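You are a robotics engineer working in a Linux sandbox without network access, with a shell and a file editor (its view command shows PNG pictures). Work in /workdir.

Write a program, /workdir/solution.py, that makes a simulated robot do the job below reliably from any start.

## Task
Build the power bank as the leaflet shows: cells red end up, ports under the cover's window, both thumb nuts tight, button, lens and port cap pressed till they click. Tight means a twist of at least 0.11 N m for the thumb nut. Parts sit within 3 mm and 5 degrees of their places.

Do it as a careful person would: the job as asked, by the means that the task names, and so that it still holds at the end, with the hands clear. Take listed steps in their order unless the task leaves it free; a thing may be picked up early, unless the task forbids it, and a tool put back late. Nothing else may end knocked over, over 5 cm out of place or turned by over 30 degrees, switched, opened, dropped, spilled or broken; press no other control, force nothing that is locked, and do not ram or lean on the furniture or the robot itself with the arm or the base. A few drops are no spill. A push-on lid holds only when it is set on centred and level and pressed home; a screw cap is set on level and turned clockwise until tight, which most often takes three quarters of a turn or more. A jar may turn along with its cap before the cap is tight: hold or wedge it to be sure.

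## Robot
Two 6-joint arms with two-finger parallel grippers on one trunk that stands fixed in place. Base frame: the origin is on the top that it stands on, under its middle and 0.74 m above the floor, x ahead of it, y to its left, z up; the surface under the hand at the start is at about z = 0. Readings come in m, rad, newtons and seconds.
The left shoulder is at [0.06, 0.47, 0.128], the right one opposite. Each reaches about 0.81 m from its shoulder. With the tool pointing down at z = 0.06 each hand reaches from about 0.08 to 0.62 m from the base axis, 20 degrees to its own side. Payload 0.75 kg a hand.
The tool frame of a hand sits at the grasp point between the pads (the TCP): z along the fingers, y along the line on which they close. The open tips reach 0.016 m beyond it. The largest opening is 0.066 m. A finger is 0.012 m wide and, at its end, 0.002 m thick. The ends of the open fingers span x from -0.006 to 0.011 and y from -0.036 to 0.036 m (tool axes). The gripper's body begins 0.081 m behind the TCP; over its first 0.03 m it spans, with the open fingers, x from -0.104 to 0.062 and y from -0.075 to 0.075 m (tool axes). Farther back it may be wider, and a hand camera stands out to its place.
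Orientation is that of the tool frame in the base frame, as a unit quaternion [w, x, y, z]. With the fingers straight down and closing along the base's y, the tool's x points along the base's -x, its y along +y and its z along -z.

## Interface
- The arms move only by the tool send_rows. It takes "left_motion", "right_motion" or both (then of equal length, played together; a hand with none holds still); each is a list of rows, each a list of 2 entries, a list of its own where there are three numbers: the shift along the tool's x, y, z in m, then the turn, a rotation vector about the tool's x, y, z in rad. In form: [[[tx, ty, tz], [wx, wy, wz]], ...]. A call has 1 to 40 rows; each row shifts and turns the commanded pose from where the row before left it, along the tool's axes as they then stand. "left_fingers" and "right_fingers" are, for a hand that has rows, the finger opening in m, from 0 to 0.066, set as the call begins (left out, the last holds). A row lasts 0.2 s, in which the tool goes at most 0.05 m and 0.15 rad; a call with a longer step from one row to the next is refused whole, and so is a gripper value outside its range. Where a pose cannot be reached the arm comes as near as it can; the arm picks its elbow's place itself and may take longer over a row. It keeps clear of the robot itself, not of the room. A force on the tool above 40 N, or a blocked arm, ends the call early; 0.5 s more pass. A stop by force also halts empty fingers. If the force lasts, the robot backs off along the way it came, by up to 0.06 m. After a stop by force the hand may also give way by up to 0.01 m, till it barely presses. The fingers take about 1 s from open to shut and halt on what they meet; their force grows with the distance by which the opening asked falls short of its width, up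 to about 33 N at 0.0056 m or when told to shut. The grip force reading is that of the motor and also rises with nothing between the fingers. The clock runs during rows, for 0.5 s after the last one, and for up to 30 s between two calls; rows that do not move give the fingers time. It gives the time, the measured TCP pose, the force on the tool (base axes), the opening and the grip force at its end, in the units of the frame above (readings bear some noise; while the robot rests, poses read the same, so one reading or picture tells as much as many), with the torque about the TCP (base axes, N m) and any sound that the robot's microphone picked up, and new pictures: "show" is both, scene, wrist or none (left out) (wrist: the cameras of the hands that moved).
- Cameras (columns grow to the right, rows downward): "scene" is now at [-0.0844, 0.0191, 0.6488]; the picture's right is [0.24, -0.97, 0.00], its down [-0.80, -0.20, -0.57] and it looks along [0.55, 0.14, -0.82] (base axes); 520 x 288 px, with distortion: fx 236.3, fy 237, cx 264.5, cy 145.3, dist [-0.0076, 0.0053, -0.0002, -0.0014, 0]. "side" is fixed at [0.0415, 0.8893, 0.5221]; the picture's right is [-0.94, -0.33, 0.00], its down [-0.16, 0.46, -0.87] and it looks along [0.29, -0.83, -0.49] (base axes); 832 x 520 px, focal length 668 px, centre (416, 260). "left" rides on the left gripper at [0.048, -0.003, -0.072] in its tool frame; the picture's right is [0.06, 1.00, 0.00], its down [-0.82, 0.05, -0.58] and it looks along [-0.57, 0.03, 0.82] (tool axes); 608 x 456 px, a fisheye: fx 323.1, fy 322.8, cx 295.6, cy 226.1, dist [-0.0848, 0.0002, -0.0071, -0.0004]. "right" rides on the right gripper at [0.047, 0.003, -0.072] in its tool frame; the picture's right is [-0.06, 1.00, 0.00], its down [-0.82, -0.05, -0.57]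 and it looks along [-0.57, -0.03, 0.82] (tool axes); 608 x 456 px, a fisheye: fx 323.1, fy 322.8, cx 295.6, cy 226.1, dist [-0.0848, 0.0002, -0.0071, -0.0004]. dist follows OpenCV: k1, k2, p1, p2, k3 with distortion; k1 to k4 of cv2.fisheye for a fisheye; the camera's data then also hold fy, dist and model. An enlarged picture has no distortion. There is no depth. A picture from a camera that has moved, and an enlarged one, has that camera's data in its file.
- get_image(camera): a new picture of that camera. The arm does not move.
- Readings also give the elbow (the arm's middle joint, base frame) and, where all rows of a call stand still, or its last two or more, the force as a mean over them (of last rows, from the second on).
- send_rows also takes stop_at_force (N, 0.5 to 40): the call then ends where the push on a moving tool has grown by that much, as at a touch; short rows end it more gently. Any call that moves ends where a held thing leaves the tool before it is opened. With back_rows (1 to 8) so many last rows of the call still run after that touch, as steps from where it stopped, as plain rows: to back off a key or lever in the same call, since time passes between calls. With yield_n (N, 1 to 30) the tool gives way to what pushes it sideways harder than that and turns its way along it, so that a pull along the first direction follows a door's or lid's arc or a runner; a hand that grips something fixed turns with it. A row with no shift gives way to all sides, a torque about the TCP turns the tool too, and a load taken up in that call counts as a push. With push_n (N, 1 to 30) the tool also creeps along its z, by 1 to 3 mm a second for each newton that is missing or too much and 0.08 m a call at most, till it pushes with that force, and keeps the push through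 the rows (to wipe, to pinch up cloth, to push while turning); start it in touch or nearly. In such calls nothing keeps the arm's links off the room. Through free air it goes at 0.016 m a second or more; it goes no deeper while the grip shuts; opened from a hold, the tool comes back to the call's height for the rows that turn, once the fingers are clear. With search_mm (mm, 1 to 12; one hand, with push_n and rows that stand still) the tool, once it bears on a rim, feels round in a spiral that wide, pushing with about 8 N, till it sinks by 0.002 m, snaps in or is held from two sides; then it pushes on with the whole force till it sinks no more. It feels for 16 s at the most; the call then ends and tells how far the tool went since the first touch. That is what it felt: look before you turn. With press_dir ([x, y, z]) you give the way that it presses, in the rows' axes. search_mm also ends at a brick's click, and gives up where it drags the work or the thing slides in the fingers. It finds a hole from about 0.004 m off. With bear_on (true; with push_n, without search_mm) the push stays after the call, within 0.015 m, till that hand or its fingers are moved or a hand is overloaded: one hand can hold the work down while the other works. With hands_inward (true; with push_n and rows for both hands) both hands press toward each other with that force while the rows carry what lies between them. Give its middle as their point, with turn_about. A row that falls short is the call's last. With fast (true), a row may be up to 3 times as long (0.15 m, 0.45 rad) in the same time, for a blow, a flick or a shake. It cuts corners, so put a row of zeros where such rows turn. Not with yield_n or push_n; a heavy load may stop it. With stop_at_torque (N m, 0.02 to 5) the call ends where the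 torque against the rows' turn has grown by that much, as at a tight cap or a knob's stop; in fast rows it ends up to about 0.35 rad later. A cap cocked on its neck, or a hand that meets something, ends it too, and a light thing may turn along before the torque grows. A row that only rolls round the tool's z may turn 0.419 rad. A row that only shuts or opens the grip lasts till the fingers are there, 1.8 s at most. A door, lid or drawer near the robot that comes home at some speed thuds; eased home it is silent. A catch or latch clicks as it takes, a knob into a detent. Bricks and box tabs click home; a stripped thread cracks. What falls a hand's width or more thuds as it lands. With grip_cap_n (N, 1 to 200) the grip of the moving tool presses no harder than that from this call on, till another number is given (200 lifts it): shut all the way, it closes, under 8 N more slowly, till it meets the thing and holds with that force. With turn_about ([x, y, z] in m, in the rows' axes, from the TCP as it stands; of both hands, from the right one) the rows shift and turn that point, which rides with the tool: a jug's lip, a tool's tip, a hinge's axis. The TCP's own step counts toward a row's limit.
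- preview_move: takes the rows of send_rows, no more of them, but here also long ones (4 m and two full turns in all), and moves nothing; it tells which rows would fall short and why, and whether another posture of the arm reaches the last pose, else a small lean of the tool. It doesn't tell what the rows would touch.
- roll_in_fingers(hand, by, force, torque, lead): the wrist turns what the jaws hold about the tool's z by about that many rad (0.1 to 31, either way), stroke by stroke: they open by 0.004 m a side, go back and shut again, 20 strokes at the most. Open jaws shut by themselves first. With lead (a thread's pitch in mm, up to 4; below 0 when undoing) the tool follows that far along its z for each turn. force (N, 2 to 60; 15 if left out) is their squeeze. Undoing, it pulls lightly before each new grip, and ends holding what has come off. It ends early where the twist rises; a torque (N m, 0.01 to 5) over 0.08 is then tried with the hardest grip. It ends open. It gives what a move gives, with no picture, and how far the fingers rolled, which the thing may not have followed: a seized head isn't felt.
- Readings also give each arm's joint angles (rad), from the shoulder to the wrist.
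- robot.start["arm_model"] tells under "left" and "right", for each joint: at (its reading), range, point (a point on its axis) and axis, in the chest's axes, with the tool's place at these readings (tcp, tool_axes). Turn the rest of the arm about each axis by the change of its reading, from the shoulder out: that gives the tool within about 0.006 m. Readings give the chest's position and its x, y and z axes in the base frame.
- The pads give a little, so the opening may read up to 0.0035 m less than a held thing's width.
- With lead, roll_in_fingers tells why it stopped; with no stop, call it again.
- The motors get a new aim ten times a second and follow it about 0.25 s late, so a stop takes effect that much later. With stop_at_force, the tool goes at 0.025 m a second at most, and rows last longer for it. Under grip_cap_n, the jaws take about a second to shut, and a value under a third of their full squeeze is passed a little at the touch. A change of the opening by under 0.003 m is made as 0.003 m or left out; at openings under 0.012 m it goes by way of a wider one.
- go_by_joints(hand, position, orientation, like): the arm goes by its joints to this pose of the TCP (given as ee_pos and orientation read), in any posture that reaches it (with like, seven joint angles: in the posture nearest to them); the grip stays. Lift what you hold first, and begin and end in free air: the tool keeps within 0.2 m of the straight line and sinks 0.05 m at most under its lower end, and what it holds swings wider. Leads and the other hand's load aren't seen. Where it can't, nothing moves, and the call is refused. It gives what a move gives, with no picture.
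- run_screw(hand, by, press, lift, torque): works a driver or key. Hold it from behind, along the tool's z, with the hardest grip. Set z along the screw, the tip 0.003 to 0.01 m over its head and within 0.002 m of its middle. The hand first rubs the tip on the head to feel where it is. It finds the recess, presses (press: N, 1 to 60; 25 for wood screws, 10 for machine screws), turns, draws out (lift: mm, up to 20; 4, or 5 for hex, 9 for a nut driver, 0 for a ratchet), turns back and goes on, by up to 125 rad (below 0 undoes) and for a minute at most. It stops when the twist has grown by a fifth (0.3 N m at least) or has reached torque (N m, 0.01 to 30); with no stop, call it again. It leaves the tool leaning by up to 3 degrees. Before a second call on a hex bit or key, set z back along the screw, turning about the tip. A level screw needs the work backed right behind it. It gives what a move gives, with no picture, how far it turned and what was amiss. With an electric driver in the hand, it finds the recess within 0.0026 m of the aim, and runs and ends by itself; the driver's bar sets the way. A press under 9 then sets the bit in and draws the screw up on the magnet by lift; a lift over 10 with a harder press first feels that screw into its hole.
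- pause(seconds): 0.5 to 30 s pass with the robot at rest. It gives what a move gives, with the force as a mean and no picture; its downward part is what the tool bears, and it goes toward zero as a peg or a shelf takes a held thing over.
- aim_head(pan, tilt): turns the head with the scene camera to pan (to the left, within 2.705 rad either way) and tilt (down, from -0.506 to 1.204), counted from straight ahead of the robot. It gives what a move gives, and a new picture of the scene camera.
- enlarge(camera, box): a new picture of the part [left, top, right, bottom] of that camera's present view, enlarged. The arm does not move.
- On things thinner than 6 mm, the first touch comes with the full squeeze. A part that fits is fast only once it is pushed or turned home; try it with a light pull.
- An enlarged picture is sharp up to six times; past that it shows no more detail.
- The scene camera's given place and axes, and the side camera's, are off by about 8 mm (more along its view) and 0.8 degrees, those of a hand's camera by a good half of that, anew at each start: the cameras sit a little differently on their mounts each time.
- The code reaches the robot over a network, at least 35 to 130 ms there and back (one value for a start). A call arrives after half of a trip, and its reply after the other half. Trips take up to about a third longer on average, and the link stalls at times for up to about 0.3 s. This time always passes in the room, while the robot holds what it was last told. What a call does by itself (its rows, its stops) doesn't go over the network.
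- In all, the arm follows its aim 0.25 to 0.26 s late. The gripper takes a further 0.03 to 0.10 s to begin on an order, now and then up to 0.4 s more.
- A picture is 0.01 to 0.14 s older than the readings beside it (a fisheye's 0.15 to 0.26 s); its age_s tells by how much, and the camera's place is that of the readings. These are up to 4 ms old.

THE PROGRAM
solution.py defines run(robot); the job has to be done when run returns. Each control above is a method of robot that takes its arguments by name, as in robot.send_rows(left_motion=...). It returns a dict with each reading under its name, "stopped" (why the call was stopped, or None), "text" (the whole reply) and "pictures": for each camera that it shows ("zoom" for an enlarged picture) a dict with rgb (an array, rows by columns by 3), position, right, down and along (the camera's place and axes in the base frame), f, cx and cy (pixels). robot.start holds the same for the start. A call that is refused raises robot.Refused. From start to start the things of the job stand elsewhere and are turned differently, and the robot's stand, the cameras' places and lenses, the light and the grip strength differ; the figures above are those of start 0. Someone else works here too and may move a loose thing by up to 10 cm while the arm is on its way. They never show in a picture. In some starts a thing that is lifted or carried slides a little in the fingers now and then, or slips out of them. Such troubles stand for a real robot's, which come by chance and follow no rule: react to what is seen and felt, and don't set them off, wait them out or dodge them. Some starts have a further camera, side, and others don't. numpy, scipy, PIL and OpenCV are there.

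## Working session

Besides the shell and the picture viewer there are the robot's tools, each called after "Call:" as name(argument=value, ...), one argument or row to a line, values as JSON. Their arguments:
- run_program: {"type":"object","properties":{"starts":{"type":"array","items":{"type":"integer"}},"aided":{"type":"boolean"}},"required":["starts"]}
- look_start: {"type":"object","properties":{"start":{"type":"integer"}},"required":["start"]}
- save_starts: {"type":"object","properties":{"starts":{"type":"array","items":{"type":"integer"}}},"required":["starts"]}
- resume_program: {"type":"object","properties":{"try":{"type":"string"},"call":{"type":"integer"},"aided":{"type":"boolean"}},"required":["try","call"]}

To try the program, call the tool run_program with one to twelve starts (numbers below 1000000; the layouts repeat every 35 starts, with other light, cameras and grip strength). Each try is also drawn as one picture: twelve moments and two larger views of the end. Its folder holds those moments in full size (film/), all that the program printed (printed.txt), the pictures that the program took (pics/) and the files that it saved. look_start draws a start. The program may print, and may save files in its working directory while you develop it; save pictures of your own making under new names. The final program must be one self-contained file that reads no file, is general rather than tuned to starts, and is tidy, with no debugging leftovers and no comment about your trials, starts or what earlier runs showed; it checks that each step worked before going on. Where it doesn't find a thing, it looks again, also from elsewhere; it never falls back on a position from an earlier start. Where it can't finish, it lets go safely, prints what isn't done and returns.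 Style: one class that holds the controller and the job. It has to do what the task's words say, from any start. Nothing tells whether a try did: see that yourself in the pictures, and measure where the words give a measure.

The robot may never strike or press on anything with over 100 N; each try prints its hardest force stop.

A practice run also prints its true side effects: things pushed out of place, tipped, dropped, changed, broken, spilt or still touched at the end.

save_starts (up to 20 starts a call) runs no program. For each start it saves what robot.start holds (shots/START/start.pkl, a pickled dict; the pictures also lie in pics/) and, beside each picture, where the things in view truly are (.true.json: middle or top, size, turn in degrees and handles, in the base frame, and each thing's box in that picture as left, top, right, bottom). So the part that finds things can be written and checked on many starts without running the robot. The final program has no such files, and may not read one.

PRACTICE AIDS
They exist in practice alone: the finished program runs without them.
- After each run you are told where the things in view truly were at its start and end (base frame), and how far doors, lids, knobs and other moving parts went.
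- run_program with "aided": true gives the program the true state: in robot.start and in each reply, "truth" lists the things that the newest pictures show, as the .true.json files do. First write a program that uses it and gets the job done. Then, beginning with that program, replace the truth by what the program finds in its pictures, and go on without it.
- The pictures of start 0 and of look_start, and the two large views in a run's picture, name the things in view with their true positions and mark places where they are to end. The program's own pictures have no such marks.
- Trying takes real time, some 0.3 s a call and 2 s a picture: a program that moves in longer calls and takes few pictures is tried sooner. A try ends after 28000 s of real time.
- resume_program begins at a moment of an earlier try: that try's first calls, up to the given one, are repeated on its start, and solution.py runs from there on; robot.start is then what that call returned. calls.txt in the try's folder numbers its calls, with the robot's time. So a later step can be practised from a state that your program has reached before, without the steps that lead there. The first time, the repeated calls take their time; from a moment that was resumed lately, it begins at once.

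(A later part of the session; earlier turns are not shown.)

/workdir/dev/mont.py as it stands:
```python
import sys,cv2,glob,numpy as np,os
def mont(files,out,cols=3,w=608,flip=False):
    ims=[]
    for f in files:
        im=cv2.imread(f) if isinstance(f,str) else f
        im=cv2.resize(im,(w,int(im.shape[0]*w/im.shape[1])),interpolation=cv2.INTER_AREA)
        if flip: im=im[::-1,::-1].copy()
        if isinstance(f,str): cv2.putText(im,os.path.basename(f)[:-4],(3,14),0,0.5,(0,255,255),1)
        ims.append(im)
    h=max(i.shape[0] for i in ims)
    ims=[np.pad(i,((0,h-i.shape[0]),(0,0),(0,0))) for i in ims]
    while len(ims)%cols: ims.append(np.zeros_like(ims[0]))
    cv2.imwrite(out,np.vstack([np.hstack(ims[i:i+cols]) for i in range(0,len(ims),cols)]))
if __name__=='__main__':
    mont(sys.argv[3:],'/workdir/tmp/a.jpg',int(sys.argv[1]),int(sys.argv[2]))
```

Call:
resume_program(
  try="009_start0",
  call=71,
)

```text
start 0: the program ran to its end; ended at 252 s after 99 calls; force stops 0; side effects: none; picture: runs/011_start0/film.png
truly, at the start (base frame, m): cell cage middle [0.456, 0.183, 0.028], turned -122.0 degrees; cell middle [0.264, 0.478, 0.041], turned 172.0 degrees; cell middle [0.248, 0.39, 0.041], turned -90.0 degrees; cell middle [0.248, 0.34, 0.041], turned -90.0 degrees; cell middle [0.248, 0.29, 0.041], turned -90.0 degrees; cell middle [0.3, 0.44, 0.041], turned -90.0 degrees; cell middle [0.3, 0.39, 0.041], turned -90.0 degrees; cell middle [0.3, 0.34, 0.041], turned -90.0 degrees; cell middle [0.3, 0.29, 0.041], turned -90.0 degrees; contact plate middle [0.251, 0.01, 0.022], turned -90.0 degrees; spacer middle [0.325, -0.149, 0.006], turned -97.0 degrees; spacer middle [0.215, -0.084, 0.014], turned 175.0 degrees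; charger board middle [0.331, 0.01, 0.026], turned -90.0 degrees; orange case middle [0.413, 0.405, 0.054], turned -90.0 degrees; top cover middle [0.418, 0.01, 0.026], turned -90.0 degrees; thumb nut middle [0.241, -0.15, 0.009], turned -64.0 degrees
truly, at the end (base frame, m): cell cage middle [0.456, 0.183, 0.028], turned -122.0 degrees; cell middle [0.264, 0.478, 0.041], turned 172.0 degrees; cell middle [0.248, 0.39, 0.041], turned -90.0 degrees; cell middle [0.248, 0.34, 0.041], turned -90.0 degrees; cell middle [0.248, 0.29, 0.041], turned -90.0 degrees; cell middle [0.3, 0.44, 0.041], turned -90.0 degrees; cell middle [0.3, 0.39, 0.041], turned -90.0 degrees; cell middle [0.3, 0.34, 0.041], turned -90.0 degrees; cell middle [0.3, 0.29, 0.041], turned -90.0 degrees; contact plate middle [0.251, 0.01, 0.022], turned -90.0 degrees; spacer middle [0.325, -0.149, 0.006], turned -97.0 degrees; spacer middle [0.215, -0.084, 0.014], turned 175.0 degrees; charger board middle [0.331, 0.01, 0.026], turned -90.0 degrees; orange case middle [0.413, 0.405, 0.054], turned -90.0 degrees; top cover middle [0.418, 0.01, 0.026], turned -90.0 degrees; thumb nut middle [0.241, -0.15, 0.009], turned -64.0 degrees
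a mean [ 4.39 -5.82  2.36 -3.62  0.67  5.5  -1.37  0.07  1.57] sd [1.58 3.61 4.28 1.15 2.19 3.3  0.69 0.9  1.34]
b mean [  3.78 -14.72  -0.36  -3.66  -0.31   3.21  -0.82  -0.22   5.84] sd [2.52 3.27 4.79 1.42 4.19 3.4  0.93 0.85 1.24]
c mean [  3.72 -11.66  -0.9   -2.29   0.62   2.67  -0.97  -0.42   4.81] sd [1.92 1.92 3.63 2.19 3.31 3.89 0.68 0.54 0.76]
d mean [ 3.76 -4.55 -1.18 -3.74  4.32  2.27 -1.02  0.07  2.12] sd [2.35 1.87 3.49 1.1  1.78 2.57 0.66 0.99 0.9 ]
e mean [ -1.99 -23.27  -8.34  -7.15  -1.13  -3.91   2.58   0.26  11.58] sd [3.   2.88 3.83 1.4  3.17 3.75 0.94 0.84 0.63]
f mean [ 0.7  -7.05 -3.08 -7.47 -1.56  0.6   1.45  0.09  3.67] sd [2.64 2.5  4.79 1.77 3.87 2.71 0.92 0.86 0.83]
g mean [  6.14 -12.65   0.93  -2.41   1.88   3.96  -2.16  -0.43   4.64] sd [1.61 1.55 2.16 1.24 1.24 2.92 0.53 0.5  0.42]
cpu 0.6 clock 252 calls 170
```

```bash
cd /workdir; ls; ls dev src runs; cat src/a_geom.py
```

```text
dev
pics
runs
shots
solution.py
src
start0
tmp
dev:
__pycache__
ba.py
ba2.py
ba3.py
build.py
geo.py
harness.py
k2.py
kin0.py
kin1.py
lib0.py
main.py
mont.py
off.py
t1.py
t10.py
t11.py
t2.py
t3.py
t4.py
t5.py
t6.py
t7.py
t8.py
t9.py
vis0.py

runs:
003_start0
004_start0
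005_start0
005_start1
006_start0
007_start0
007_start1
008_start0
008_start24
009_start0
009_start24
010_start0
011_start0

src:
a_geom.py
b_kit.py
c_ctl.py
"""Builds the power bank of the leaflet with two soft arms and their hand cameras.

All places are in the frame of the kit's mat (z up, the long sides along y). The
head camera finds the mat roughly; each hand camera then calibrates its own arm
against the mat. Every part is found by its colour and measured by fitting its
edges, once where it lies and once more in the hand.
"""
from types import SimpleNamespace

import cv2
import numpy as np
from scipy.spatial.transform import Rotation

MM = 0.001
DEG = np.pi / 180

# ---------------------------------------------------------------- frames


def frame(place=(0, 0, 0), turn=(0, 0, 0)):
    """A rigid transform from a place and a rotation vector."""
    pose = np.eye(4)
    pose[:3, :3] = cv2.Rodrigues(np.array(turn, float))[0]
    pose[:3, 3] = place
    return pose


def shifted(pose, x=0.0, y=0.0, z=0.0):
    return frame((x, y, z)) @ pose


def inverse(pose):
    out = np.eye(4)
    out[:3, :3] = pose[:3, :3].T
    out[:3, 3] = -out[:3, :3] @ pose[:3, 3]
    return out


def turn_of(pose):
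    return Rotation.from_matrix(pose[:3, :3]).as_rotvec()


def yaw_of(pose):
    return np.arctan2(pose[1, 0] - pose[0, 1], pose[0, 0] + pose[1, 1])


def gap(start, end):
    """The shift and the turn from one pose to another, in the axes they are given in."""
    return np.r_[end[:3, 3] - start[:3, 3], turn_of(end[:3, :3] @ start[:3, :3].T)]


def step(start, end):
    """The same in the axes of the first pose."""
    return gap(np.eye(4), inverse(start) @ end)


def between(start, end, part):
    shift, turn = np.split(gap(start, end) * part, 2)
    pose = frame(turn=turn) @ start
    pose[:3, 3] = start[:3, 3] + shift
    return pose


def carried(pose, points):
    return np.asarray(points) @ pose[:3, :3].T + pose[:3, 3]


def slopes(function, values):
    """The pose that a function gives and its derivative by each of the values."""
    pose = function(values)
    columns = [gap(pose, function(values + 1e-6 * unit)) for unit in np.eye(len(values))]
    return pose, np.array(columns).T / 1e-6


def tool_pose(place, yaw, lean=0.0, tip=0.0):
    """Fingers down. At yaw 0 the camera is on the -x side; a lean lowers it."""
    return frame(place, (0, 0, yaw)) @ frame(turn=(0, np.pi - lean, 0)) @ frame(turn=(tip, 0, 0))


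# ---------------------------------------------------------------- the arms

SHOULDER = np.array([0.06, 0.47, 0.1268])
UPPER_ARM = (0.05955, 0.0, 0.3)
FOREARM, HAND = 0.3, 0.1985
JOINT_LOW = np.array([-2.9, -1.7, 0.25, -2.0, 0.25, -2.95])
JOINT_HIGH = np.array([2.9, 1.15, 3.0, 2.0, 2.15, 2.95])
OPEN = 0.066
TIP = np.array([0.0025, 0.0, 0.016])      # the middle of the finger ends, in the tool frame


def forward(side, q):
    pose = frame(SHOULDER * (1, side, 1), (0, 0, -side * q[0])) @ frame(turn=(0, q[1], 0))
    pose = pose @ frame(UPPER_ARM, (0, q[2], 0)) @ frame((0, 0, FOREARM), (0, 0, -side * q[3]))
    return pose @ frame(turn=(0, q[4], 0)) @ frame((0, 0, HAND), (0, 0, -side * q[5]))


def joints_for(side, pose):
    wrist = pose[:3, 3] - HAND * pose[:3, 2] - SHOULDER * (1, side, 1)
    upper, kink = np.linalg.norm(UPPER_ARM), np.arctan2(UPPER_ARM[0], UPPER_ARM[2])
    bend = np.arccos(np.clip((wrist @ wrist - upper ** 2 - FOREARM ** 2) / (2 * upper * FOREARM), -1, 1))
    heading = np.arctan2(wrist[1], wrist[0])
    shoulder = (np.arctan2(np.hypot(wrist[0], wrist[1]), wrist[2]) - kink
                - np.arctan2(FOREARM * np.sin(bend), upper + FOREARM * np.cos(bend)))
    forearm = frame(turn=(0, 0, heading)) @ frame(turn=(0, shoulder + bend + kink, 0))
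    rest = forearm[:3, :3].T @ pose[:3, :3]
    return np.array([-side * heading, shoulder, bend + kink, -side * np.arctan2(rest[1, 2], rest[0, 2]),
                     np.arccos(np.clip(rest[2, 2], -1, 1)), -side * np.arctan2(rest[2, 1], -rest[2, 0])])


def friction_lag(side, q, way):
    """How far each joint stays behind its aim after moving the given way (-1, 0 or 1)."""
    radius = np.linalg.norm((forward(side, q)[:3, 3] - SHOULDER * (1, side, 1))[:2])
    width = np.array([0.0035, 0.046 * radius, 0.009, 0.003, 0.004, 0.004])
    return way * width - (0, 0.07 * (radius - 0.25), 0, 0, 0, 0)


def finger_points(opening):
    """The corners of the two fingers, in the tool frame."""
    corners = np.array([(x, y, z) for z, xs, ys in ((16.5, (-4.5, 9.5), (-0.3, 2.8)),
                                                    (-28, (-24, 25), (2.5, 22)),
                                                    (-50, (-29, 30), (3.5, 27)))
                        for x in xs for y in ys]) * MM + (0, opening / 2, 0)
    return corners, corners * (1, -1, 1)


# ---------------------------------------------------------------- cameras


def make_view(picture, pose, hidden=()):
    """A picture with its lens and pose. Hidden holds corner sets, in the camera's frame, of what blocks it."""
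    model = picture.get("model")
    view = SimpleNamespace(
        pose=pose, model=model, dist=picture.get("dist"), rgb=np.asarray(picture["rgb"], np.uint8),
        focal=np.array([picture["f"], picture.get("fy", picture["f"])]),
        centre=np.array([picture["cx"], picture["cy"]], float))
    view.smooth = cv2.GaussianBlur(view.rgb.astype(np.float32), (0, 0), 0.7)
    view.clear = np.zeros(view.rgb.shape[:2], np.uint8)
    view.clear[3:-3, 3:-3] = 1
    if model == "fisheye":
        rows, columns = np.indices(view.clear.shape)
        view.clear[np.hypot(columns - view.centre[0], rows - view.centre[1]) > 0.92 * view.focal[0]] = 0
    for corners in hidden:
        order = cv2.convexHull((corners[:, :2] / corners[:, 2:]).astype(np.float32), returnPoints=False)[:, 0]
        border = np.linspace(corners[order], corners[np.roll(order, -1)], 8, endpoint=False, axis=1).reshape(-1, 3)
        cv2.fillPoly(view.clear, [np.clip(pixels(view, border, np.eye(4)), -9999, 9999).astype(np.int32)], 0)
    return view


def given_pose(picture):
    pose = frame(picture["position"])
    axes = np.array([picture["right"], picture["down"], picture["along"]]).T
    pose[:3, :3] = Rotation.from_matrix(axes).as_matrix()
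    return pose


def pixels(view, points, pose=None):
    """Where points appear in a view."""
    local = carried(inverse(view.pose if pose is None else pose), points)
    if view.model == "fisheye":
        off_axis = np.maximum(np.hypot(local[..., 0], local[..., 1]), 1e-9)
        angle = np.minimum(np.arctan2(off_axis, local[..., 2]), 1.3)
        flat = local[..., :2] * (angle * np.polyval([*view.dist[::-1], 1], angle ** 2) / off_axis)[..., None]
    else:
        flat = local[..., :2] / np.maximum(local[..., 2:], 1e-3)
        if view.model == "radial":
            flat = flat * np.polyval([*view.dist[1::-1], 1], np.minimum((flat ** 2).sum(-1, keepdims=True), 4))
    return flat * view.focal + view.centre


def sample(image, spots, blend=cv2.INTER_LINEAR):
    grid = spots.reshape(len(spots), -1, 2).astype(np.float32)
    return cv2.remap(image, grid, None, blend).reshape(spots.shape[:-1] + image.shape[2:])


def in_sight(view, spots):
    return sample(view.clear, spots, cv2.INTER_NEAREST) > 0


# ---------------------------------------------------------------- edges
# An edge sample is a row of twelve: its place, its direction, the way to the inside,
# and the colour by which the inside exceeds the outside.

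BRIGHT = np.array([0.33, 0.33, 0.33])
REDDER = np.array([1.0, 0.0, 0.0])
WARM = np.array([0.7, 0.0, -0.7])
RED = np.array([0.7, -0.7, 0.0])
GREEN = np.array([0.0, 0.7, -0.7])
UP = np.array([0.0, 0.0, 1.0])


def edge_rows(places, directions, inward, colour):
    return np.hstack([np.broadcast_to(column, np.shape(places)) for column in (places, directions, inward, colour)])


def circle(radius, count=24, centre=(0, 0)):
    """A plan outline: points and their outward normals."""
    angles = (np.arange(count) + 0.5) * 2 * np.pi / count
    outward = np.c_[np.cos(angles), np.sin(angles), np.zeros(count)]
    return radius * outward + (*centre, 0), outward


def rectangle(half_x, half_y, spacing=3 * MM, centre=(0, 0), corner=1 * MM):
    points, normals = [], []
    for outward, reach, half in (((1, 0), half_x, half_y), ((0, 1), half_y, half_x),
                                 ((-1, 0), half_x, half_y), ((0, -1), half_y, half_x)):
        for along in np.linspace(corner - half, half - corner, max(2, int(2 * half / spacing))):
            points.append((outward[0] * reach - outward[1] * along, outward[1] * reach + outward[0] * along, 0))
            normals.append((*outward, 0))
    return np.array(points) + (*centre, 0), np.array(normals, float)


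def rim(outline, height, colour):
    points, outward = outline
    return edge_rows(points + height * UP, np.cross(UP, outward), -outward, colour)


def silhouette(outline, bottom, top, colour, eye, fillet=0.0):
    """The upper and lower border of an upright prism with rounded edges, as the eye sees it."""
    points, outward = outline
    out, borders = ((eye - points) * outward).sum(1), []
    for height, way in ((top, 1), (bottom, -1)):
        over = way * (eye[2] - height)
        slant = np.arctan2(np.abs(out), abs(over))[:, None]
        edges = rim(outline, height, colour)
        edges[:, :3] += fillet * ((np.cos(slant) - 1) * outward + way * (np.sin(slant) - 1) * UP)
        borders.append(edges[(out > 0) != (over > 0)])
    return np.vstack(borders)


def flanks(radius, bottom, top, colour, eye, count=12, centre=(0, 0)):
    """The two sides of an upright cylinder, as the eye sees them."""
    toward = eye[:2] - centre
    distance = np.linalg.norm(toward)
    if distance < 1.5 * radius:
        return np.zeros((0, 12))
    angles = np.arctan2(toward[1], toward[0]) + np.arccos(radius / distance) * np.repeat((1, -1), count)
    outward = np.c_[np.cos(angles), np.sin(angles), 0 * angles]
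    heights = np.tile(np.linspace(bottom, top, count), 2)[:, None]
    return edge_rows(radius * outward + (*centre, 0) + heights * UP, UP, -outward, colour)


def placed(pose, edges):
    turn = pose[:3, :3].T
    return np.hstack([carried(pose, edges[:, :3]), edges[:, 3:6] @ turn, edges[:, 6:9] @ turn, edges[:, 9:]])


def edges_in(view, model, pose):
    """The model's samples that the view shows, with their pixels and their inward normals there."""
    camera = inverse(pose) @ view.pose
    edges = model(camera[:3, 3])
    spots = pixels(view, edges[:, :3], camera)
    seen = in_sight(view, spots) & ((edges[:, :3] - camera[:3, 3]) @ camera[:3, 2] > 0.02)
    edges, spots = edges[seen], spots[seen]
    along = pixels(view, edges[:, :3] + 1e-4 * edges[:, 3:6], camera) - spots
    inward = pixels(view, edges[:, :3] + 1e-4 * edges[:, 6:9], camera) - spots
    normals = along[:, ::-1] * (1, -1) / (np.linalg.norm(along, axis=1, keepdims=True) + 1e-12)
    return edges, spots, normals * np.sign((normals * inward).sum(1, keepdims=True))


def nearest_steps(view, edges, spots, normals, reach):
    """For each sample, how far along its normal the picture has its colour step, and whether it has one."""
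    offsets = np.arange(-np.ceil(reach) - 1.5, np.ceil(reach) + 1.6, 0.5)
    lines = spots[:, None] + offsets[:, None] * normals[:, None]
    profile = (sample(view.smooth, lines) * edges[:, None, 9:]).sum(2)
    rise, offsets = profile[:, 4:] - profile[:, :-4], offsets[2:-2]
    weighted = np.sqrt(np.maximum(rise, 0)) * np.exp(-0.3 * (offsets / reach) ** 2)
    peak = (rise[:, 1:-1] >= rise[:, :-2]) & (rise[:, 1:-1] >= rise[:, 2:])
    best = np.argmax(weighted[:, 1:-1] * peak, axis=1) + 1
    each = np.arange(len(edges))
    before, top, after = rise[each, best - 1], rise[each, best], rise[each, best + 1]
    found = peak[each, best - 1] & (top > 5)
    return offsets[best] + 0.25 * (before - after) / np.minimum(before - 2 * top + after, -1e-6), found


def fit(views, model, pose, spread, reach):
    """Fits a model's pose to the views, from a pose that is off by about spread (six, in its own axes).

    Reach is how far off the edges may be at first. Gives the pose, the information that the
    pictures hold about it, and the share of the model's samples that have an edge.
    """
    first, prior = pose, np.diag(np.asarray(spread, float) ** -2)
    information, share = np.zeros((6, 6)), 0.0
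    for narrowing in (1, 0.7, 0.45, 0.3, 0.15, 0.05, 0):
        rows, misses, widths, total = [], [], [], 0
        for view in views:
            edges, spots, normals = edges_in(view, model, pose)
            if not len(edges):
                continue
            camera = inverse(pose) @ view.pose
            scale = view.focal[0] / np.median(np.linalg.norm(edges[:, :3] - camera[:3, 3], axis=1))
            width = 1.5 + scale * (0.15 * MM + narrowing * reach)
            miss, found = nearest_steps(view, edges, spots, normals, width)
            moved = pixels(view, edges[:, None, :3] + 1e-5 * np.eye(3), camera) - spots[:, None]
            slope = (moved * normals[:, None]).sum(2) / 1e-5
            rows.append(np.c_[slope, np.cross(edges[:, :3], slope)][found])
            misses.append(miss[found])
            widths.append(np.full(found.sum(), width))
            total += len(edges)
        if total < 6:
            return SimpleNamespace(pose=first, information=information, share=0.0, count=total)
        rows, misses, widths = np.vstack(rows), np.concatenate(misses), np.concatenate(widths)
        change, so_far = np.zeros(6), step(first, pose)
        for _ in range(4):
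            weights = 1 / (1 + (4 * (misses - rows @ change) / widths) ** 2) / (0.3 * widths) ** 2
            information = rows.T @ (rows * weights[:, None])
            change = np.linalg.solve(information + prior, rows.T @ (weights * misses) - prior @ so_far)
        pose = pose @ frame(change[:3], change[3:])
        share = (np.abs(misses - rows @ change) < 0.4 * widths).sum() / total
    return SimpleNamespace(pose=pose, information=information, share=share, count=total)


def scan(view, model, poses, reach, count=4):
    """Slides each pose over the table by up to reach and gives the poses whose edges match best."""
    distance = np.linalg.norm(poses[0][:3, 3] - view.pose[:3, 3])
    pitch = max(1.5 * distance / view.focal[0], reach / 18)
    blur = pitch * view.focal[0] / distance
    image = cv2.GaussianBlur(view.smooth, (0, 0), 0.7 * blur)
    axis = np.arange(-np.ceil(reach / pitch), np.ceil(reach / pitch) + 1) * pitch
    shifts = np.array([(x, y, 0) for x in axis for y in axis])
    ranked = []
    for pose in poses:
        edges, _, normals = edges_in(view, model, pose)
        thin = slice(None, None, 1 + len(edges) // 250)
        edges, normals = placed(pose, edges[thin]), normals[thin]
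        if len(edges) < 6:
            continue
        spots = pixels(view, edges[:, None, :3] + shifts)
        across = 1.2 * blur * normals[:, None]
        rise = ((sample(image, spots + across) - sample(image, spots - across)) * edges[:, None, 9:]).sum(2)
        score = (np.tanh(rise / 25) * in_sight(view, spots)).mean(0).reshape(len(axis), -1).astype(np.float32)
        for index in np.flatnonzero(score == cv2.dilate(score, np.ones((5, 5)))):
            ranked.append((score.flat[index], shifted(pose, *shifts[index])))
    return [pose for _, pose in sorted(ranked, key=lambda entry: -entry[0])[:count]]


def plan_view(view, height, low, high, grain):
    """The view as a map of the plane at that height: its colours, where it shows the plane, and each pixel's place."""
    xs, ys = np.meshgrid(np.arange(low[0], high[0], grain), np.arange(low[1], high[1], grain), indexing="ij")
    places = np.dstack([xs, ys, np.full_like(xs, height)])
    spots = pixels(view, places)
    ahead = (places - view.pose[:3, 3]) @ view.pose[:3, 2] > 0.02
    return sample(view.smooth, spots), in_sight(view, spots) & ahead, places
```

```bash
cd /workdir; cat src/b_kit.py src/c_ctl.py; cat dev/harness.py dev/off.py dev/build.py
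```

```text
# ---------------------------------------------------------------- the kit

MAT_LOW, MAT_HIGH, MAT_TOP = np.array([0.208, -0.140]), np.array([0.478, 0.480]), 0.008
BASE = np.array([0.308, 0.170, 0.016])            # the middle of the base plate's top
RODS = ((0, 0.052), (0, -0.052))                  # from the middle of any part of the stack
HOLES = [(x * 0.0106, y * 0.0106) for y in (-3, -1, 1, 3) for x in (1, -1)]
RESTS = {"plate": (0.251, 0.010, 0.020), "board": (0.331, 0.010, 0.020), "cover": (0.418, 0.010, 0.020)}


def plate_edges(eye):
    return np.vstack([silhouette(rectangle(22 * MM, 57 * MM), 0, 4 * MM, WARM, eye)]
                     + [rim(rectangle(4.1 * MM, 38.15 * MM, centre=(x, 0)), 4 * MM, -WARM) for x in (-0.0106, 0.0106)]
                     + [rim(circle(2.45 * MM, 10, rod), 4 * MM, -REDDER) for rod in RODS])


def mat_edges(eye):
    """What lies fixed on the mat before the work begins: its border, the base's contacts and rods, the plate."""
    middle, half = (MAT_LOW + MAT_HIGH) / 2, (MAT_HIGH - MAT_LOW) / 2
    border = silhouette(rectangle(*half, 8 * MM, middle, 15 * MM), 0, MAT_TOP, -GREEN, eye, 2 * MM)
    border[border[:, 6] > 0.5, 9:] = (-0.4, -0.5, 0.9)
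    dots = np.vstack([rim(circle(5.1 * MM, 12, hole), 0, BRIGHT) for hole in HOLES])
    base = [dots[np.abs(dots[:, 7]) < 0.8]] + [flanks(2 * MM, 0.03, 0.1, WARM, eye - BASE, 16, rod) for rod in RODS]
    return np.vstack([border, placed(frame(BASE), np.vstack(base)),
                      placed(frame(RESTS["plate"]), plate_edges(eye - RESTS["plate"]))])


# ---------------------------------------------------------------- the job

# An arm's calibration: joint offsets, the place and turn of its foot, those of its camera's mount.
CALIBRATION_SPREAD = np.r_[[0.008] * 3, [0.04] * 3, [0.012, 0.012, 0.005], [0.008, 0.008, 0.015], [0.004] * 3, [0.008] * 3]
VIEW_NOISE = np.r_[[0.13 * MM] * 3, [0.0005] * 3]
TRAVEL = 0.19                                     # a tool height above everything on the mat
# Tool poses that show each hand camera the mat: the place, then yaw, lean and tip in degrees.
CALIBRATION_POSES = {
    "left": (((0.31, 0.14, 0.21), 0, -12, 0), ((0.29, 0.15, 0.19), -45, 0, 0), ((0.308, 0.17, 0.17), -90, 0, 0),
             ((0.29, 0.20, 0.18), -90, 25, 0), ((0.30, 0.06, 0.17), -90, 5, 0), ((0.308, 0.10, 0.18), -90, -25, 0),
             ((0.22, 0.14, 0.18), -90, 0, 25), ((0.37, 0.16, 0.18), -90, 0, -25), ((0.30, 0.28, 0.18), -90, -8, 0),
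             ((0.308, 0.18, 0.18), 60, -8, 0), ((0.33, 0.27, 0.21), 0, -15, 0)),
    "right": (((0.30, -0.05, 0.20), 0, -12, 0), ((0.26, -0.07, 0.17), 45, 0, 0), ((0.26, -0.11, 0.16), 90, 15, 0),
              ((0.26, -0.03, 0.16), 90, -15, 0), ((0.32, -0.06, 0.16), 90, 0, 22), ((0.19, -0.05, 0.16), 70, 0, -22),
              ((0.22, -0.05, 0.14), 10, 10, 0))}
PARK = (0.33, 0.42, 0.24)                         # from the robot's base, to the arm's own side
SHAKE = (14, 14, -9, -9, 5, 5, 0)                 # mrad; frees the joints from their friction


class Unfinished(Exception):
    """A step that could not be done."""


class PowerBankBuilder:
    """Calibrates the arms, then fetches and fits the parts in the leaflet's order."""

    def __init__(self, robot):
        self.robot = robot
        self.left, self.right = self.arms = [
            SimpleNamespace(name=name, side=side, q=None, aim=None, way=np.zeros(6), trim=np.zeros(6), opening=OPEN,
                            width=OPEN, force=np.zeros(3), adrift=False, rested=True, held=None, foot=np.eye(4), mount=None,
                            calibration=np.zeros(18), sightings=[])
            for name, side in (("left", 1), ("right", -1))]
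        self.read(robot.start)
        for arm in self.arms:
            arm.aim = arm.q.copy()
            arm.mount = inverse(forward(arm.side, arm.q)) @ given_pose(self.picture(arm.name))

    # ---- readings and moves

    def read(self, reply):
        """Takes in a reply. The joint angles are refined by the finer reading of the tool's pose."""
        for arm in self.arms:
            q = np.delete(reply[arm.name + "_joint angles"], 2)
            told = frame(reply[arm.name + "_ee_pos"])
            told[:3, :3] = Rotation.from_quat(np.roll(reply[arm.name + "_orientation"], -1)).as_matrix()
            pose, slope = slopes(lambda joints: forward(arm.side, joints), q)
            weighted = slope.T * np.r_[[1e8] * 3, [1e6] * 3]
            arm.q = q + np.linalg.solve(weighted @ slope + 2e6 * np.eye(6), weighted @ gap(pose, told))
            arm.width = reply[arm.name + "_grip_width"]
            arm.force = np.array(reply[arm.name + "_ft_force"])
        return reply

    def tool(self, arm, q=None, calibration=None):
        """The tool's true pose on the mat."""
        c = arm.calibration if calibration is None else calibration
        return frame(c[6:9], c[9:12]) @ arm.foot @ forward(arm.side, (arm.q if q is None else q) + c[:6])

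    def mount(self, arm, calibration=None):
        c = arm.calibration if calibration is None else calibration
        return frame(c[12:15], c[15:]) @ arm.mount

    def joints(self, arm, pose):
        """The joint readings at which the tool truly has this pose."""
        c = arm.calibration
        return joints_for(arm.side, inverse(frame(c[6:9], c[9:12]) @ arm.foot) @ pose) - c[:6]

    def reaches(self, arm, pose):
        q = self.joints(arm, pose)
        return bool(np.all(q > JOINT_LOW) and np.all(q < JOINT_HIGH) and q[2] + arm.calibration[2] > 0.4)

    def send(self, arm, aims, fingers=None, **options):
        """Runs the arm through these joint aims, one row each."""
        rows, pose = [], forward(arm.side, arm.aim)
        for aim in aims:
            target = forward(arm.side, aim)
            change = step(pose, target)
            count = int(max(np.linalg.norm(change[:3]) / 0.048, np.linalg.norm(change[3:]) / 0.145)) + 1
            stops = [between(pose, target, part / count) for part in range(count + 1)]
            rows += [step(a, b).reshape(2, 3).tolist() for a, b in zip(stops, stops[1:])]
            pose, arm.aim = target, aim
        if fingers is not None:
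            arm.opening = options[arm.name + "_fingers"] = float(np.clip(fingers, 0, OPEN))
        arm.rested = False
        for first in range(0, len(rows), 40):
            reply = self.read(self.robot.send_rows(**{arm.name + "_motion": rows[first:first + 40]}, **options))
            if reply["stopped"]:
                self.lose_aim(arm)
                break
        return reply

    def lose_aim(self, arm):
        """After a move that the robot steered itself, its aim is known only to be near the tool."""
        arm.way, arm.adrift = np.zeros(6), True
        arm.aim = arm.q + self.lag(arm, arm.q)

    def lag(self, arm, q):
        return friction_lag(arm.side, q, arm.way) + arm.trim

    def follow(self, arm, path, **options):
        """Runs the arm through these joint angles, aiming ahead of them by what friction holds back."""
        aims, last = [], arm.q
        for q in path:
            moved = np.abs(q - last) > 0.0015
            arm.way = np.where(moved, np.sign(q - last), arm.way)
            last = np.where(moved, q, last)
            aims.append(q + self.lag(arm, q))
        return self.send(arm, aims, **options)

    def move(self, arm, *poses, pace=0.04, **options):
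        """Moves the tool in straight lines through the poses, by pace a row, and eases into the last."""
        path, start = [], self.tool(arm)
        for pose in poses:
            change = gap(start, pose)
            swing = np.abs(self.joints(arm, pose) - self.joints(arm, start)).max()
            count = int(max(np.linalg.norm(change[:3]) / pace, max(swing, np.linalg.norm(change[3:])) / 0.13)) + 1
            parts = np.arange(1, count + 1) / count
            if pose is poses[-1] and np.linalg.norm(change[:3]) / count > 0.012:
                parts = np.r_[parts[:-1], 1 - 0.3 / count, 1]
            path += [self.joints(arm, self.blend(arm, start, pose, part)) for part in parts]
            start = pose
        return self.follow(arm, path, **options)

    def blend(self, arm, start, end, part):
        """A pose on the way; the wrist turns the way round that its joints allow."""
        first, last = self.joints(arm, start), self.joints(arm, end)
        if np.abs(last - first)[3:].max() < 0.5:
            return between(start, end, part)
        pose = self.tool(arm, first + part * (last - first))
        pose[:3, 3] = start[:3, 3] + part * (end[:3, 3] - start[:3, 3])
        return pose

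    def anchor(self, arm):
        """In free air, makes the robot's aim a known one again."""
        pose = forward(arm.side, arm.aim)
        try:
            self.read(self.robot.go_by_joints(
                hand=arm.name, position=pose[:3, 3].tolist(), like=np.insert(arm.q, 2, 0).tolist(),
                orientation=np.roll(Rotation.from_matrix(pose[:3, :3]).as_quat(), 1).tolist()))
            arm.adrift = False
        except self.robot.Refused:
            pass

    # ---- pictures

    def picture(self, camera, box=None):
        if box is None:
            return self.robot.get_image(camera=camera)["pictures"][camera]
        return self.robot.enlarge(camera=camera, box=[int(side) for side in box])["pictures"]["zoom"]

    def look(self, arm, box=None):
        """A view of the hand's camera once the arm is at rest, with the fingers masked out."""
        if not arm.rested:
            self.read(self.robot.pause(seconds=0.5))
            arm.rested = True
        mount = self.mount(arm)
        fingers = [carried(inverse(mount), corners) for corners in finger_points(arm.width)]
        return make_view(self.picture(arm.name, box), self.tool(arm) @ mount, fingers)

    def close_look(self, arm, wide, points):
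        """An enlarged view of the points."""
        spots = pixels(wide, points)
        size = np.array(wide.clear.shape[::-1])
        side = np.clip(np.ptp(spots, axis=0).max() + 24, 104, size[1])
        corner = np.clip((spots.min(0) + spots.max(0) - side) / 2, 0, size - side)
        view = self.look(arm, np.r_[corner, corner + side])
        view.centre += 0.5 * view.focal / wide.focal
        return view

    # ---- calibration

    def find_mat(self):
        """Places the mat roughly from the head camera, by its blue and its orange plate."""
        picture = self.picture("scene")
        view, grain, low = make_view(picture, given_pose(picture)), 4 * MM, np.array([-0.05, -0.6])
        colours, shown, _ = plan_view(view, MAT_TOP, low, (0.75, 0.9), grain)
        red, green, blue = np.moveaxis(colours / (colours.sum(2, keepdims=True) + 30), 2, 0)
        evidence = np.where(blue - np.maximum(green, red + 0.06) > 0.04, 1.0, -0.6 * (colours.sum(2) > 170)) * shown
        size = np.round((MAT_HIGH - MAT_LOW) / grain).astype(int)
        best = (0, None)
        for yaw in np.arange(-20, 21, 2) * DEG:
            template = np.zeros(size + 50, np.float32)
            corners = carried(frame(turn=(0, 0, yaw)), [(x, y, 0) for x, y in ((1, 1), (1, -1), (-1, -1), (-1, 1))]
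                              * np.r_[size / 2, 0])[:, :2] + (size + 49) / 2
            cv2.fillConvexPoly(template, np.round(corners[:, ::-1]).astype(np.int32), 1)
            score = cv2.matchTemplate(evidence.astype(np.float32), template, cv2.TM_CCORR) / template.sum()
            if score.max() > best[0]:
                middle = low + (np.array(np.unravel_index(score.argmax(), score.shape)) + (size + 49) / 2) * grain
                best = score.max(), frame((*middle, 0), (0, 0, yaw)) @ frame((*(MAT_LOW + MAT_HIGH) / -2, 0))
        if best[0] < 0.15:
            return False
        guesses = [fit([view], mat_edges, pose, (0.02, 0.02, 0.001, 0.002, 0.002, 0.05), 8 * MM)
                   for pose in scan(view, mat_edges, [best[1]], 0.03)]
        mat = max(guesses, key=lambda guess: guess.share).pose
        for arm in self.arms:
            arm.foot = inverse(frame((*mat[:2, 3], 0), (0, 0, yaw_of(mat))))
        return True

    def solve_calibration(self, arm):
        """Fits the arm's calibration to all its sightings of the mat and gives its covariance."""
        for _ in range(2):
            information = np.diag(CALIBRATION_SPREAD ** -2)
            pull = -information @ arm.calibration
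            for q, camera, weight in arm.sightings:
                pose, slope = slopes(lambda c: self.tool(arm, q, c) @ self.mount(arm, c), arm.calibration)
                miss = gap(pose, camera)
                weight = weight / (1 + miss @ weight @ miss / 30) if len(arm.sightings) > 3 else weight
                information += slope.T @ weight @ slope
                pull += slope.T @ weight @ miss
            arm.calibration = arm.calibration + np.linalg.solve(information, pull)
        return np.linalg.inv(information)

    def sight_mat(self, arm, covariance):
        """Measures the camera's pose against the mat and adds it to the arm's sightings, if the fit is good."""
        view = self.look(arm)
        slope = slopes(lambda c: self.tool(arm, None, c) @ self.mount(arm, c), arm.calibration)[1]
        spread = np.sqrt(np.diag(slope @ covariance @ slope.T)) + VIEW_NOISE
        doubt = 2 * (spread[:3].max() + 0.25 * spread[3:].max())
        pivot = frame((*view.pose[:2, 3], 0))
        model = lambda eye: placed(inverse(pivot), mat_edges(eye + pivot[:3, 3]))
        starts = [pivot]
        if doubt > 5 * MM:
            turns = [pivot @ frame(turn=(0, 0, yaw)) for yaw in np.array((0, -1.2, 1.2)) * spread[5]]
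            starts = scan(view, model, turns, min(doubt, 0.045), 6)
        found = max((fit([view], model, start, (0.02,) * 3 + (0.06,) * 3, min(doubt + 2 * MM, 7 * MM)) for start in starts),
                    key=lambda guess: guess.share * guess.count, default=None)
        if found is None or found.share < 0.5:
            return None
        camera = pivot @ inverse(found.pose) @ view.pose
        lever = np.eye(6)
        lever[:3, 3:] = np.cross(camera[:3, 3] - pivot[:3, 3], np.eye(3))
        scatter = lever @ np.linalg.inv(found.information + np.eye(6)) @ lever.T + np.diag(VIEW_NOISE ** 2)
        arm.sightings.append((arm.q, camera, np.linalg.inv(scatter)))
        return view

    def within_reach(self, arm, pose):
        """The pose, drawn toward the shoulder as far as needed."""
        toward = carried(arm.foot, SHOULDER * (1, arm.side, 1))[:2] - pose[:2, 3]
        for part in np.arange(0, 0.5, 0.01):
            if self.reaches(arm, shifted(pose, *(toward * part))):
                break
        return shifted(pose, *(toward * part))

    def park(self, arm):
        pose = arm.foot @ tool_pose(np.multiply(PARK, (1, arm.side, 1)), 0)
        if np.linalg.norm(gap(self.tool(arm), pose)[:2]) > 0.1:
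            self.travel(arm, pose)

    def travel(self, arm, pose, height=TRAVEL, **options):
        """Goes to a pose by way of a safe height."""
        start = self.tool(arm)
        way = [shifted(end, z=height - end[2, 3]) for end in (start, pose) if end[2, 3] < height - 0.01]
        return self.move(arm, *way, pose, **options)

    def calibrate(self, arm):
        """Shows the camera the mat from all sides and gives the views."""
        covariance, views = np.diag(CALIBRATION_SPREAD ** 2), []
        for place, *angles in CALIBRATION_POSES[arm.name] * 2:
            if len(arm.sightings) == len(CALIBRATION_POSES[arm.name]):
                break
            self.move(arm, self.within_reach(arm, tool_pose(place, *np.radians(angles))))
            view = self.sight_mat(arm, covariance)
            if view:
                covariance = self.solve_calibration(arm)
                views.append(view)
        if len(views) < 5:
            raise Unfinished(f"the {arm.name} hand's camera does not find the mat")
        for view, (_, camera, _) in zip(views, arm.sightings):
            view.pose = camera
        return views

import pickle,time,sys,traceback,os
import main
from main import *
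np.set_printoptions(precision=2,suppress=True,linewidth=200)
class Proxy:
    def __init__(s,robot,n=0): s._r=robot;s.n=n;s.start=robot.start;s.Refused=robot.Refused;s.log=[];s.last=robot.start;s.clock=robot.start.get('clock',0)
    def __getattr__(s,name):
        f=getattr(s._r,name)
        def call(**k):
            s.n+=1
            try: r=f(**k)
            except s._r.Refused as e: print('REFUSED',s.n,name,e);raise
            s.log.append((s.n,name,k,{a:b for a,b in r.items() if a!='pictures'}))
            if 'clock' in r: s.last=r;s.clock=r['clock']
            if r['stopped']: print('  [%d] stopped: %s'%(s.n,r['stopped'][:150]))
            return r
        return call
class Dev(PowerBankBuilder):
    def __init__(s,robot,state=None):
        s.looks=[];s.moves=[]
        if state is None: super().__init__(Proxy(robot))
        else:
            n,d=state;s.__dict__.update(d);s.robot=Proxy(robot,n)
    def look(s,arm,box=None):
        v=super().look(arm,box);v.n=s.robot.n
        s.looks.append(dict(n=s.robot.n,arm=arm.name,q=arm.q.copy(),width=arm.width,box=box,view=v));return v
    def send(s,arm,aims,*a,**k):
        q0=arm.q.copy();r=super().send(arm,aims,*a,**k)
        s.moves.append(dict(n=s.robot.n,arm=arm.name,q0=q0,q=arm.q.copy(),aims=np.array(aims),way=arm.way.copy(),trim=arm.trim.copy(),force=arm.force,stopped=r['stopped']));return r
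    def checkpoint(s,name):
        d={k:v for k,v in s.__dict__.items() if k not in('robot','looks','moves')}
        pickle.dump((s.robot.n,d),open(f'ck_{name}.pkl','wb'));print(f'== {name}: call {s.robot.n} clock {s.robot.clock:.0f}',flush=True)
    def dump(s):
        for l in s.looks:
            v=l.pop('view',None)
            if v is not None: l.update(pose=v.pose,centre=v.centre)
        pickle.dump(dict(looks=s.looks,moves=s.moves,arms=s.arms,calls=s.robot.log),open('dev.pkl','wb'))
def go(robot,job,state=None):
    b=Dev(robot,pickle.load(open(state,'rb')) if state else None);t=time.process_time()
    try: job(b)
    except Exception: print(traceback.format_exc())
    finally: b.dump();print('cpu %.1f clock %.0f calls %d'%(time.process_time()-t,b.robot.clock,b.robot.n))
def peek(b,arm,target,size,yaw,lean,dist,ang=15,tip=0):
    T=tool_pose((0,0,0),yaw*DEG,lean*DEG,tip*DEG);local=np.array([.048-dist*np.sin(ang*DEG),0,-.072+dist*np.cos(ang*DEG)])
    T[:3,3]=np.array(target)-T[:3,:3]@local;T=b.within_reach(arm,T)
    if np.linalg.norm(T[:2,3]-b.tool(arm)[:2,3])>.1 or abs(b.joints(arm,T)-arm.q)[5]>.5: b.travel(arm,T,height=.17)
    else: b.move(arm,T)
    w=b.look(arm);pts=np.array(target)+np.array([(x,y,z) for x in(-1,1) for y in(-1,1) for z in(-1,1)])*size
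    return w,b.close_look(arm,w,pts)
import sys,glob,json,pickle,os,time;sys.path.insert(0,'/workdir/dev')
from main import *
from mont import mont
np.set_printoptions(precision=2,suppress=True,linewidth=200)
class Run:
    def __init__(s,d):
        s.d=d=d if '/' in d else sorted(glob.glob('/workdir/runs/'+d))[-1];s.__dict__.update(pickle.load(open(d+'/dev.pkl','rb')));s.b=PowerBankBuilder.__new__(PowerBankBuilder);s.arm={a.name:a for a in s.arms};s.look={l['n']:l for l in s.looks}
        fs=sorted(glob.glob(d+'/pics/*.png'),key=lambda f:int(os.path.basename(f).split('_')[0]));ns=[c[0] for c in s.calls if c[1] in('get_image','enlarge','aim_head')];s.files=dict(zip(ns[::-1],fs[::-1]))
        s.start=int(d.split('start')[-1].split('_')[0])
    def pic(s,n):
        f=s.files[n];p=json.load(open(f[:-4]+'.json'));p['rgb']=cv2.imread(f)[...,::-1].copy();return p
    def view(s,n,final=True):
        l=s.look[n];a=s.arm[l['arm']];m=s.b.mount(a);pose=s.b.tool(a,l['q'])@m if final else l['pose']
        for q,c,_ in a.sightings:
            if final and np.allclose(q,l['q']): pose=c
        v=make_view(s.pic(n),pose,[carried(inverse(m),c) for c in finger_points(l['width'])]);v.centre=l['centre'];v.n=n;v.tool=pose@inverse(m);return v
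    def truth(s):
        th=json.load(open(f'/workdir/shots/{s.start%35}/pics/000_scene.true.json'))['things']
        o=[x for x in th if x['name']=='contact plate'][0]['centre'][1]-.01
        for x in th: x['centre'][1]-=o
        return th
def draw(v,model=None,pose=None,scale=1,im=None,col=(255,0,255),mask=False):
    if im is None: im=cv2.resize(v.rgb[...,::-1],None,fx=scale,fy=scale,interpolation=cv2.INTER_CUBIC)
    if mask:
        for c in cv2.findContours(v.clear,cv2.RETR_LIST,cv2.CHAIN_APPROX_NONE)[0]: cv2.polylines(im,[(c*scale).astype(np.int32)],True,(0,255,255),1)
    if model is not None:
        e,p,n=edges_in(v,model,np.eye(4) if pose is None else pose)
        for q in p: cv2.circle(im,tuple(np.round(((q+.5)*scale-.5)*8).astype(int)),8,col,-1,cv2.LINE_AA,3)
    return im
def ortho(v,c,z,w,h,grain,gain=1):
    im,ok,_=plan_view(v,z,(c[0]-w/2,c[1]-h/2),(c[0]+w/2,c[1]+h/2),grain);return np.clip(im[::-1,::-1,::-1]*gain*(.5+.5*ok[::-1,::-1,None]),0,255).astype(np.uint8)

def recal(r,ns=None):
    for a in r.arms:
        ls=[l for l in r.looks if l['arm']==a.name and l['box'] is None];vs=[r.view(l['n']) for l in ls];a.sightings=[]
        for l,v in zip(ls,vs):
            a.q=l['q'];r.b.look=lambda arm:v;r.b.sight_mat(a,np.eye(18)*1e-9)
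        r.b.solve_calibration(a);r.b.solve_calibration(a)
        print(a.name,len(a.sightings),np.array([gap(r.b.tool(a,q)@r.b.mount(a),cam) for q,cam,w in a.sightings]).std(0)*1000);a.sightings=[]
import glob
open('/workdir/dev/main.py','w').write(''.join(open(f).read() for f in sorted(glob.glob('/workdir/src/*.py'))))
```

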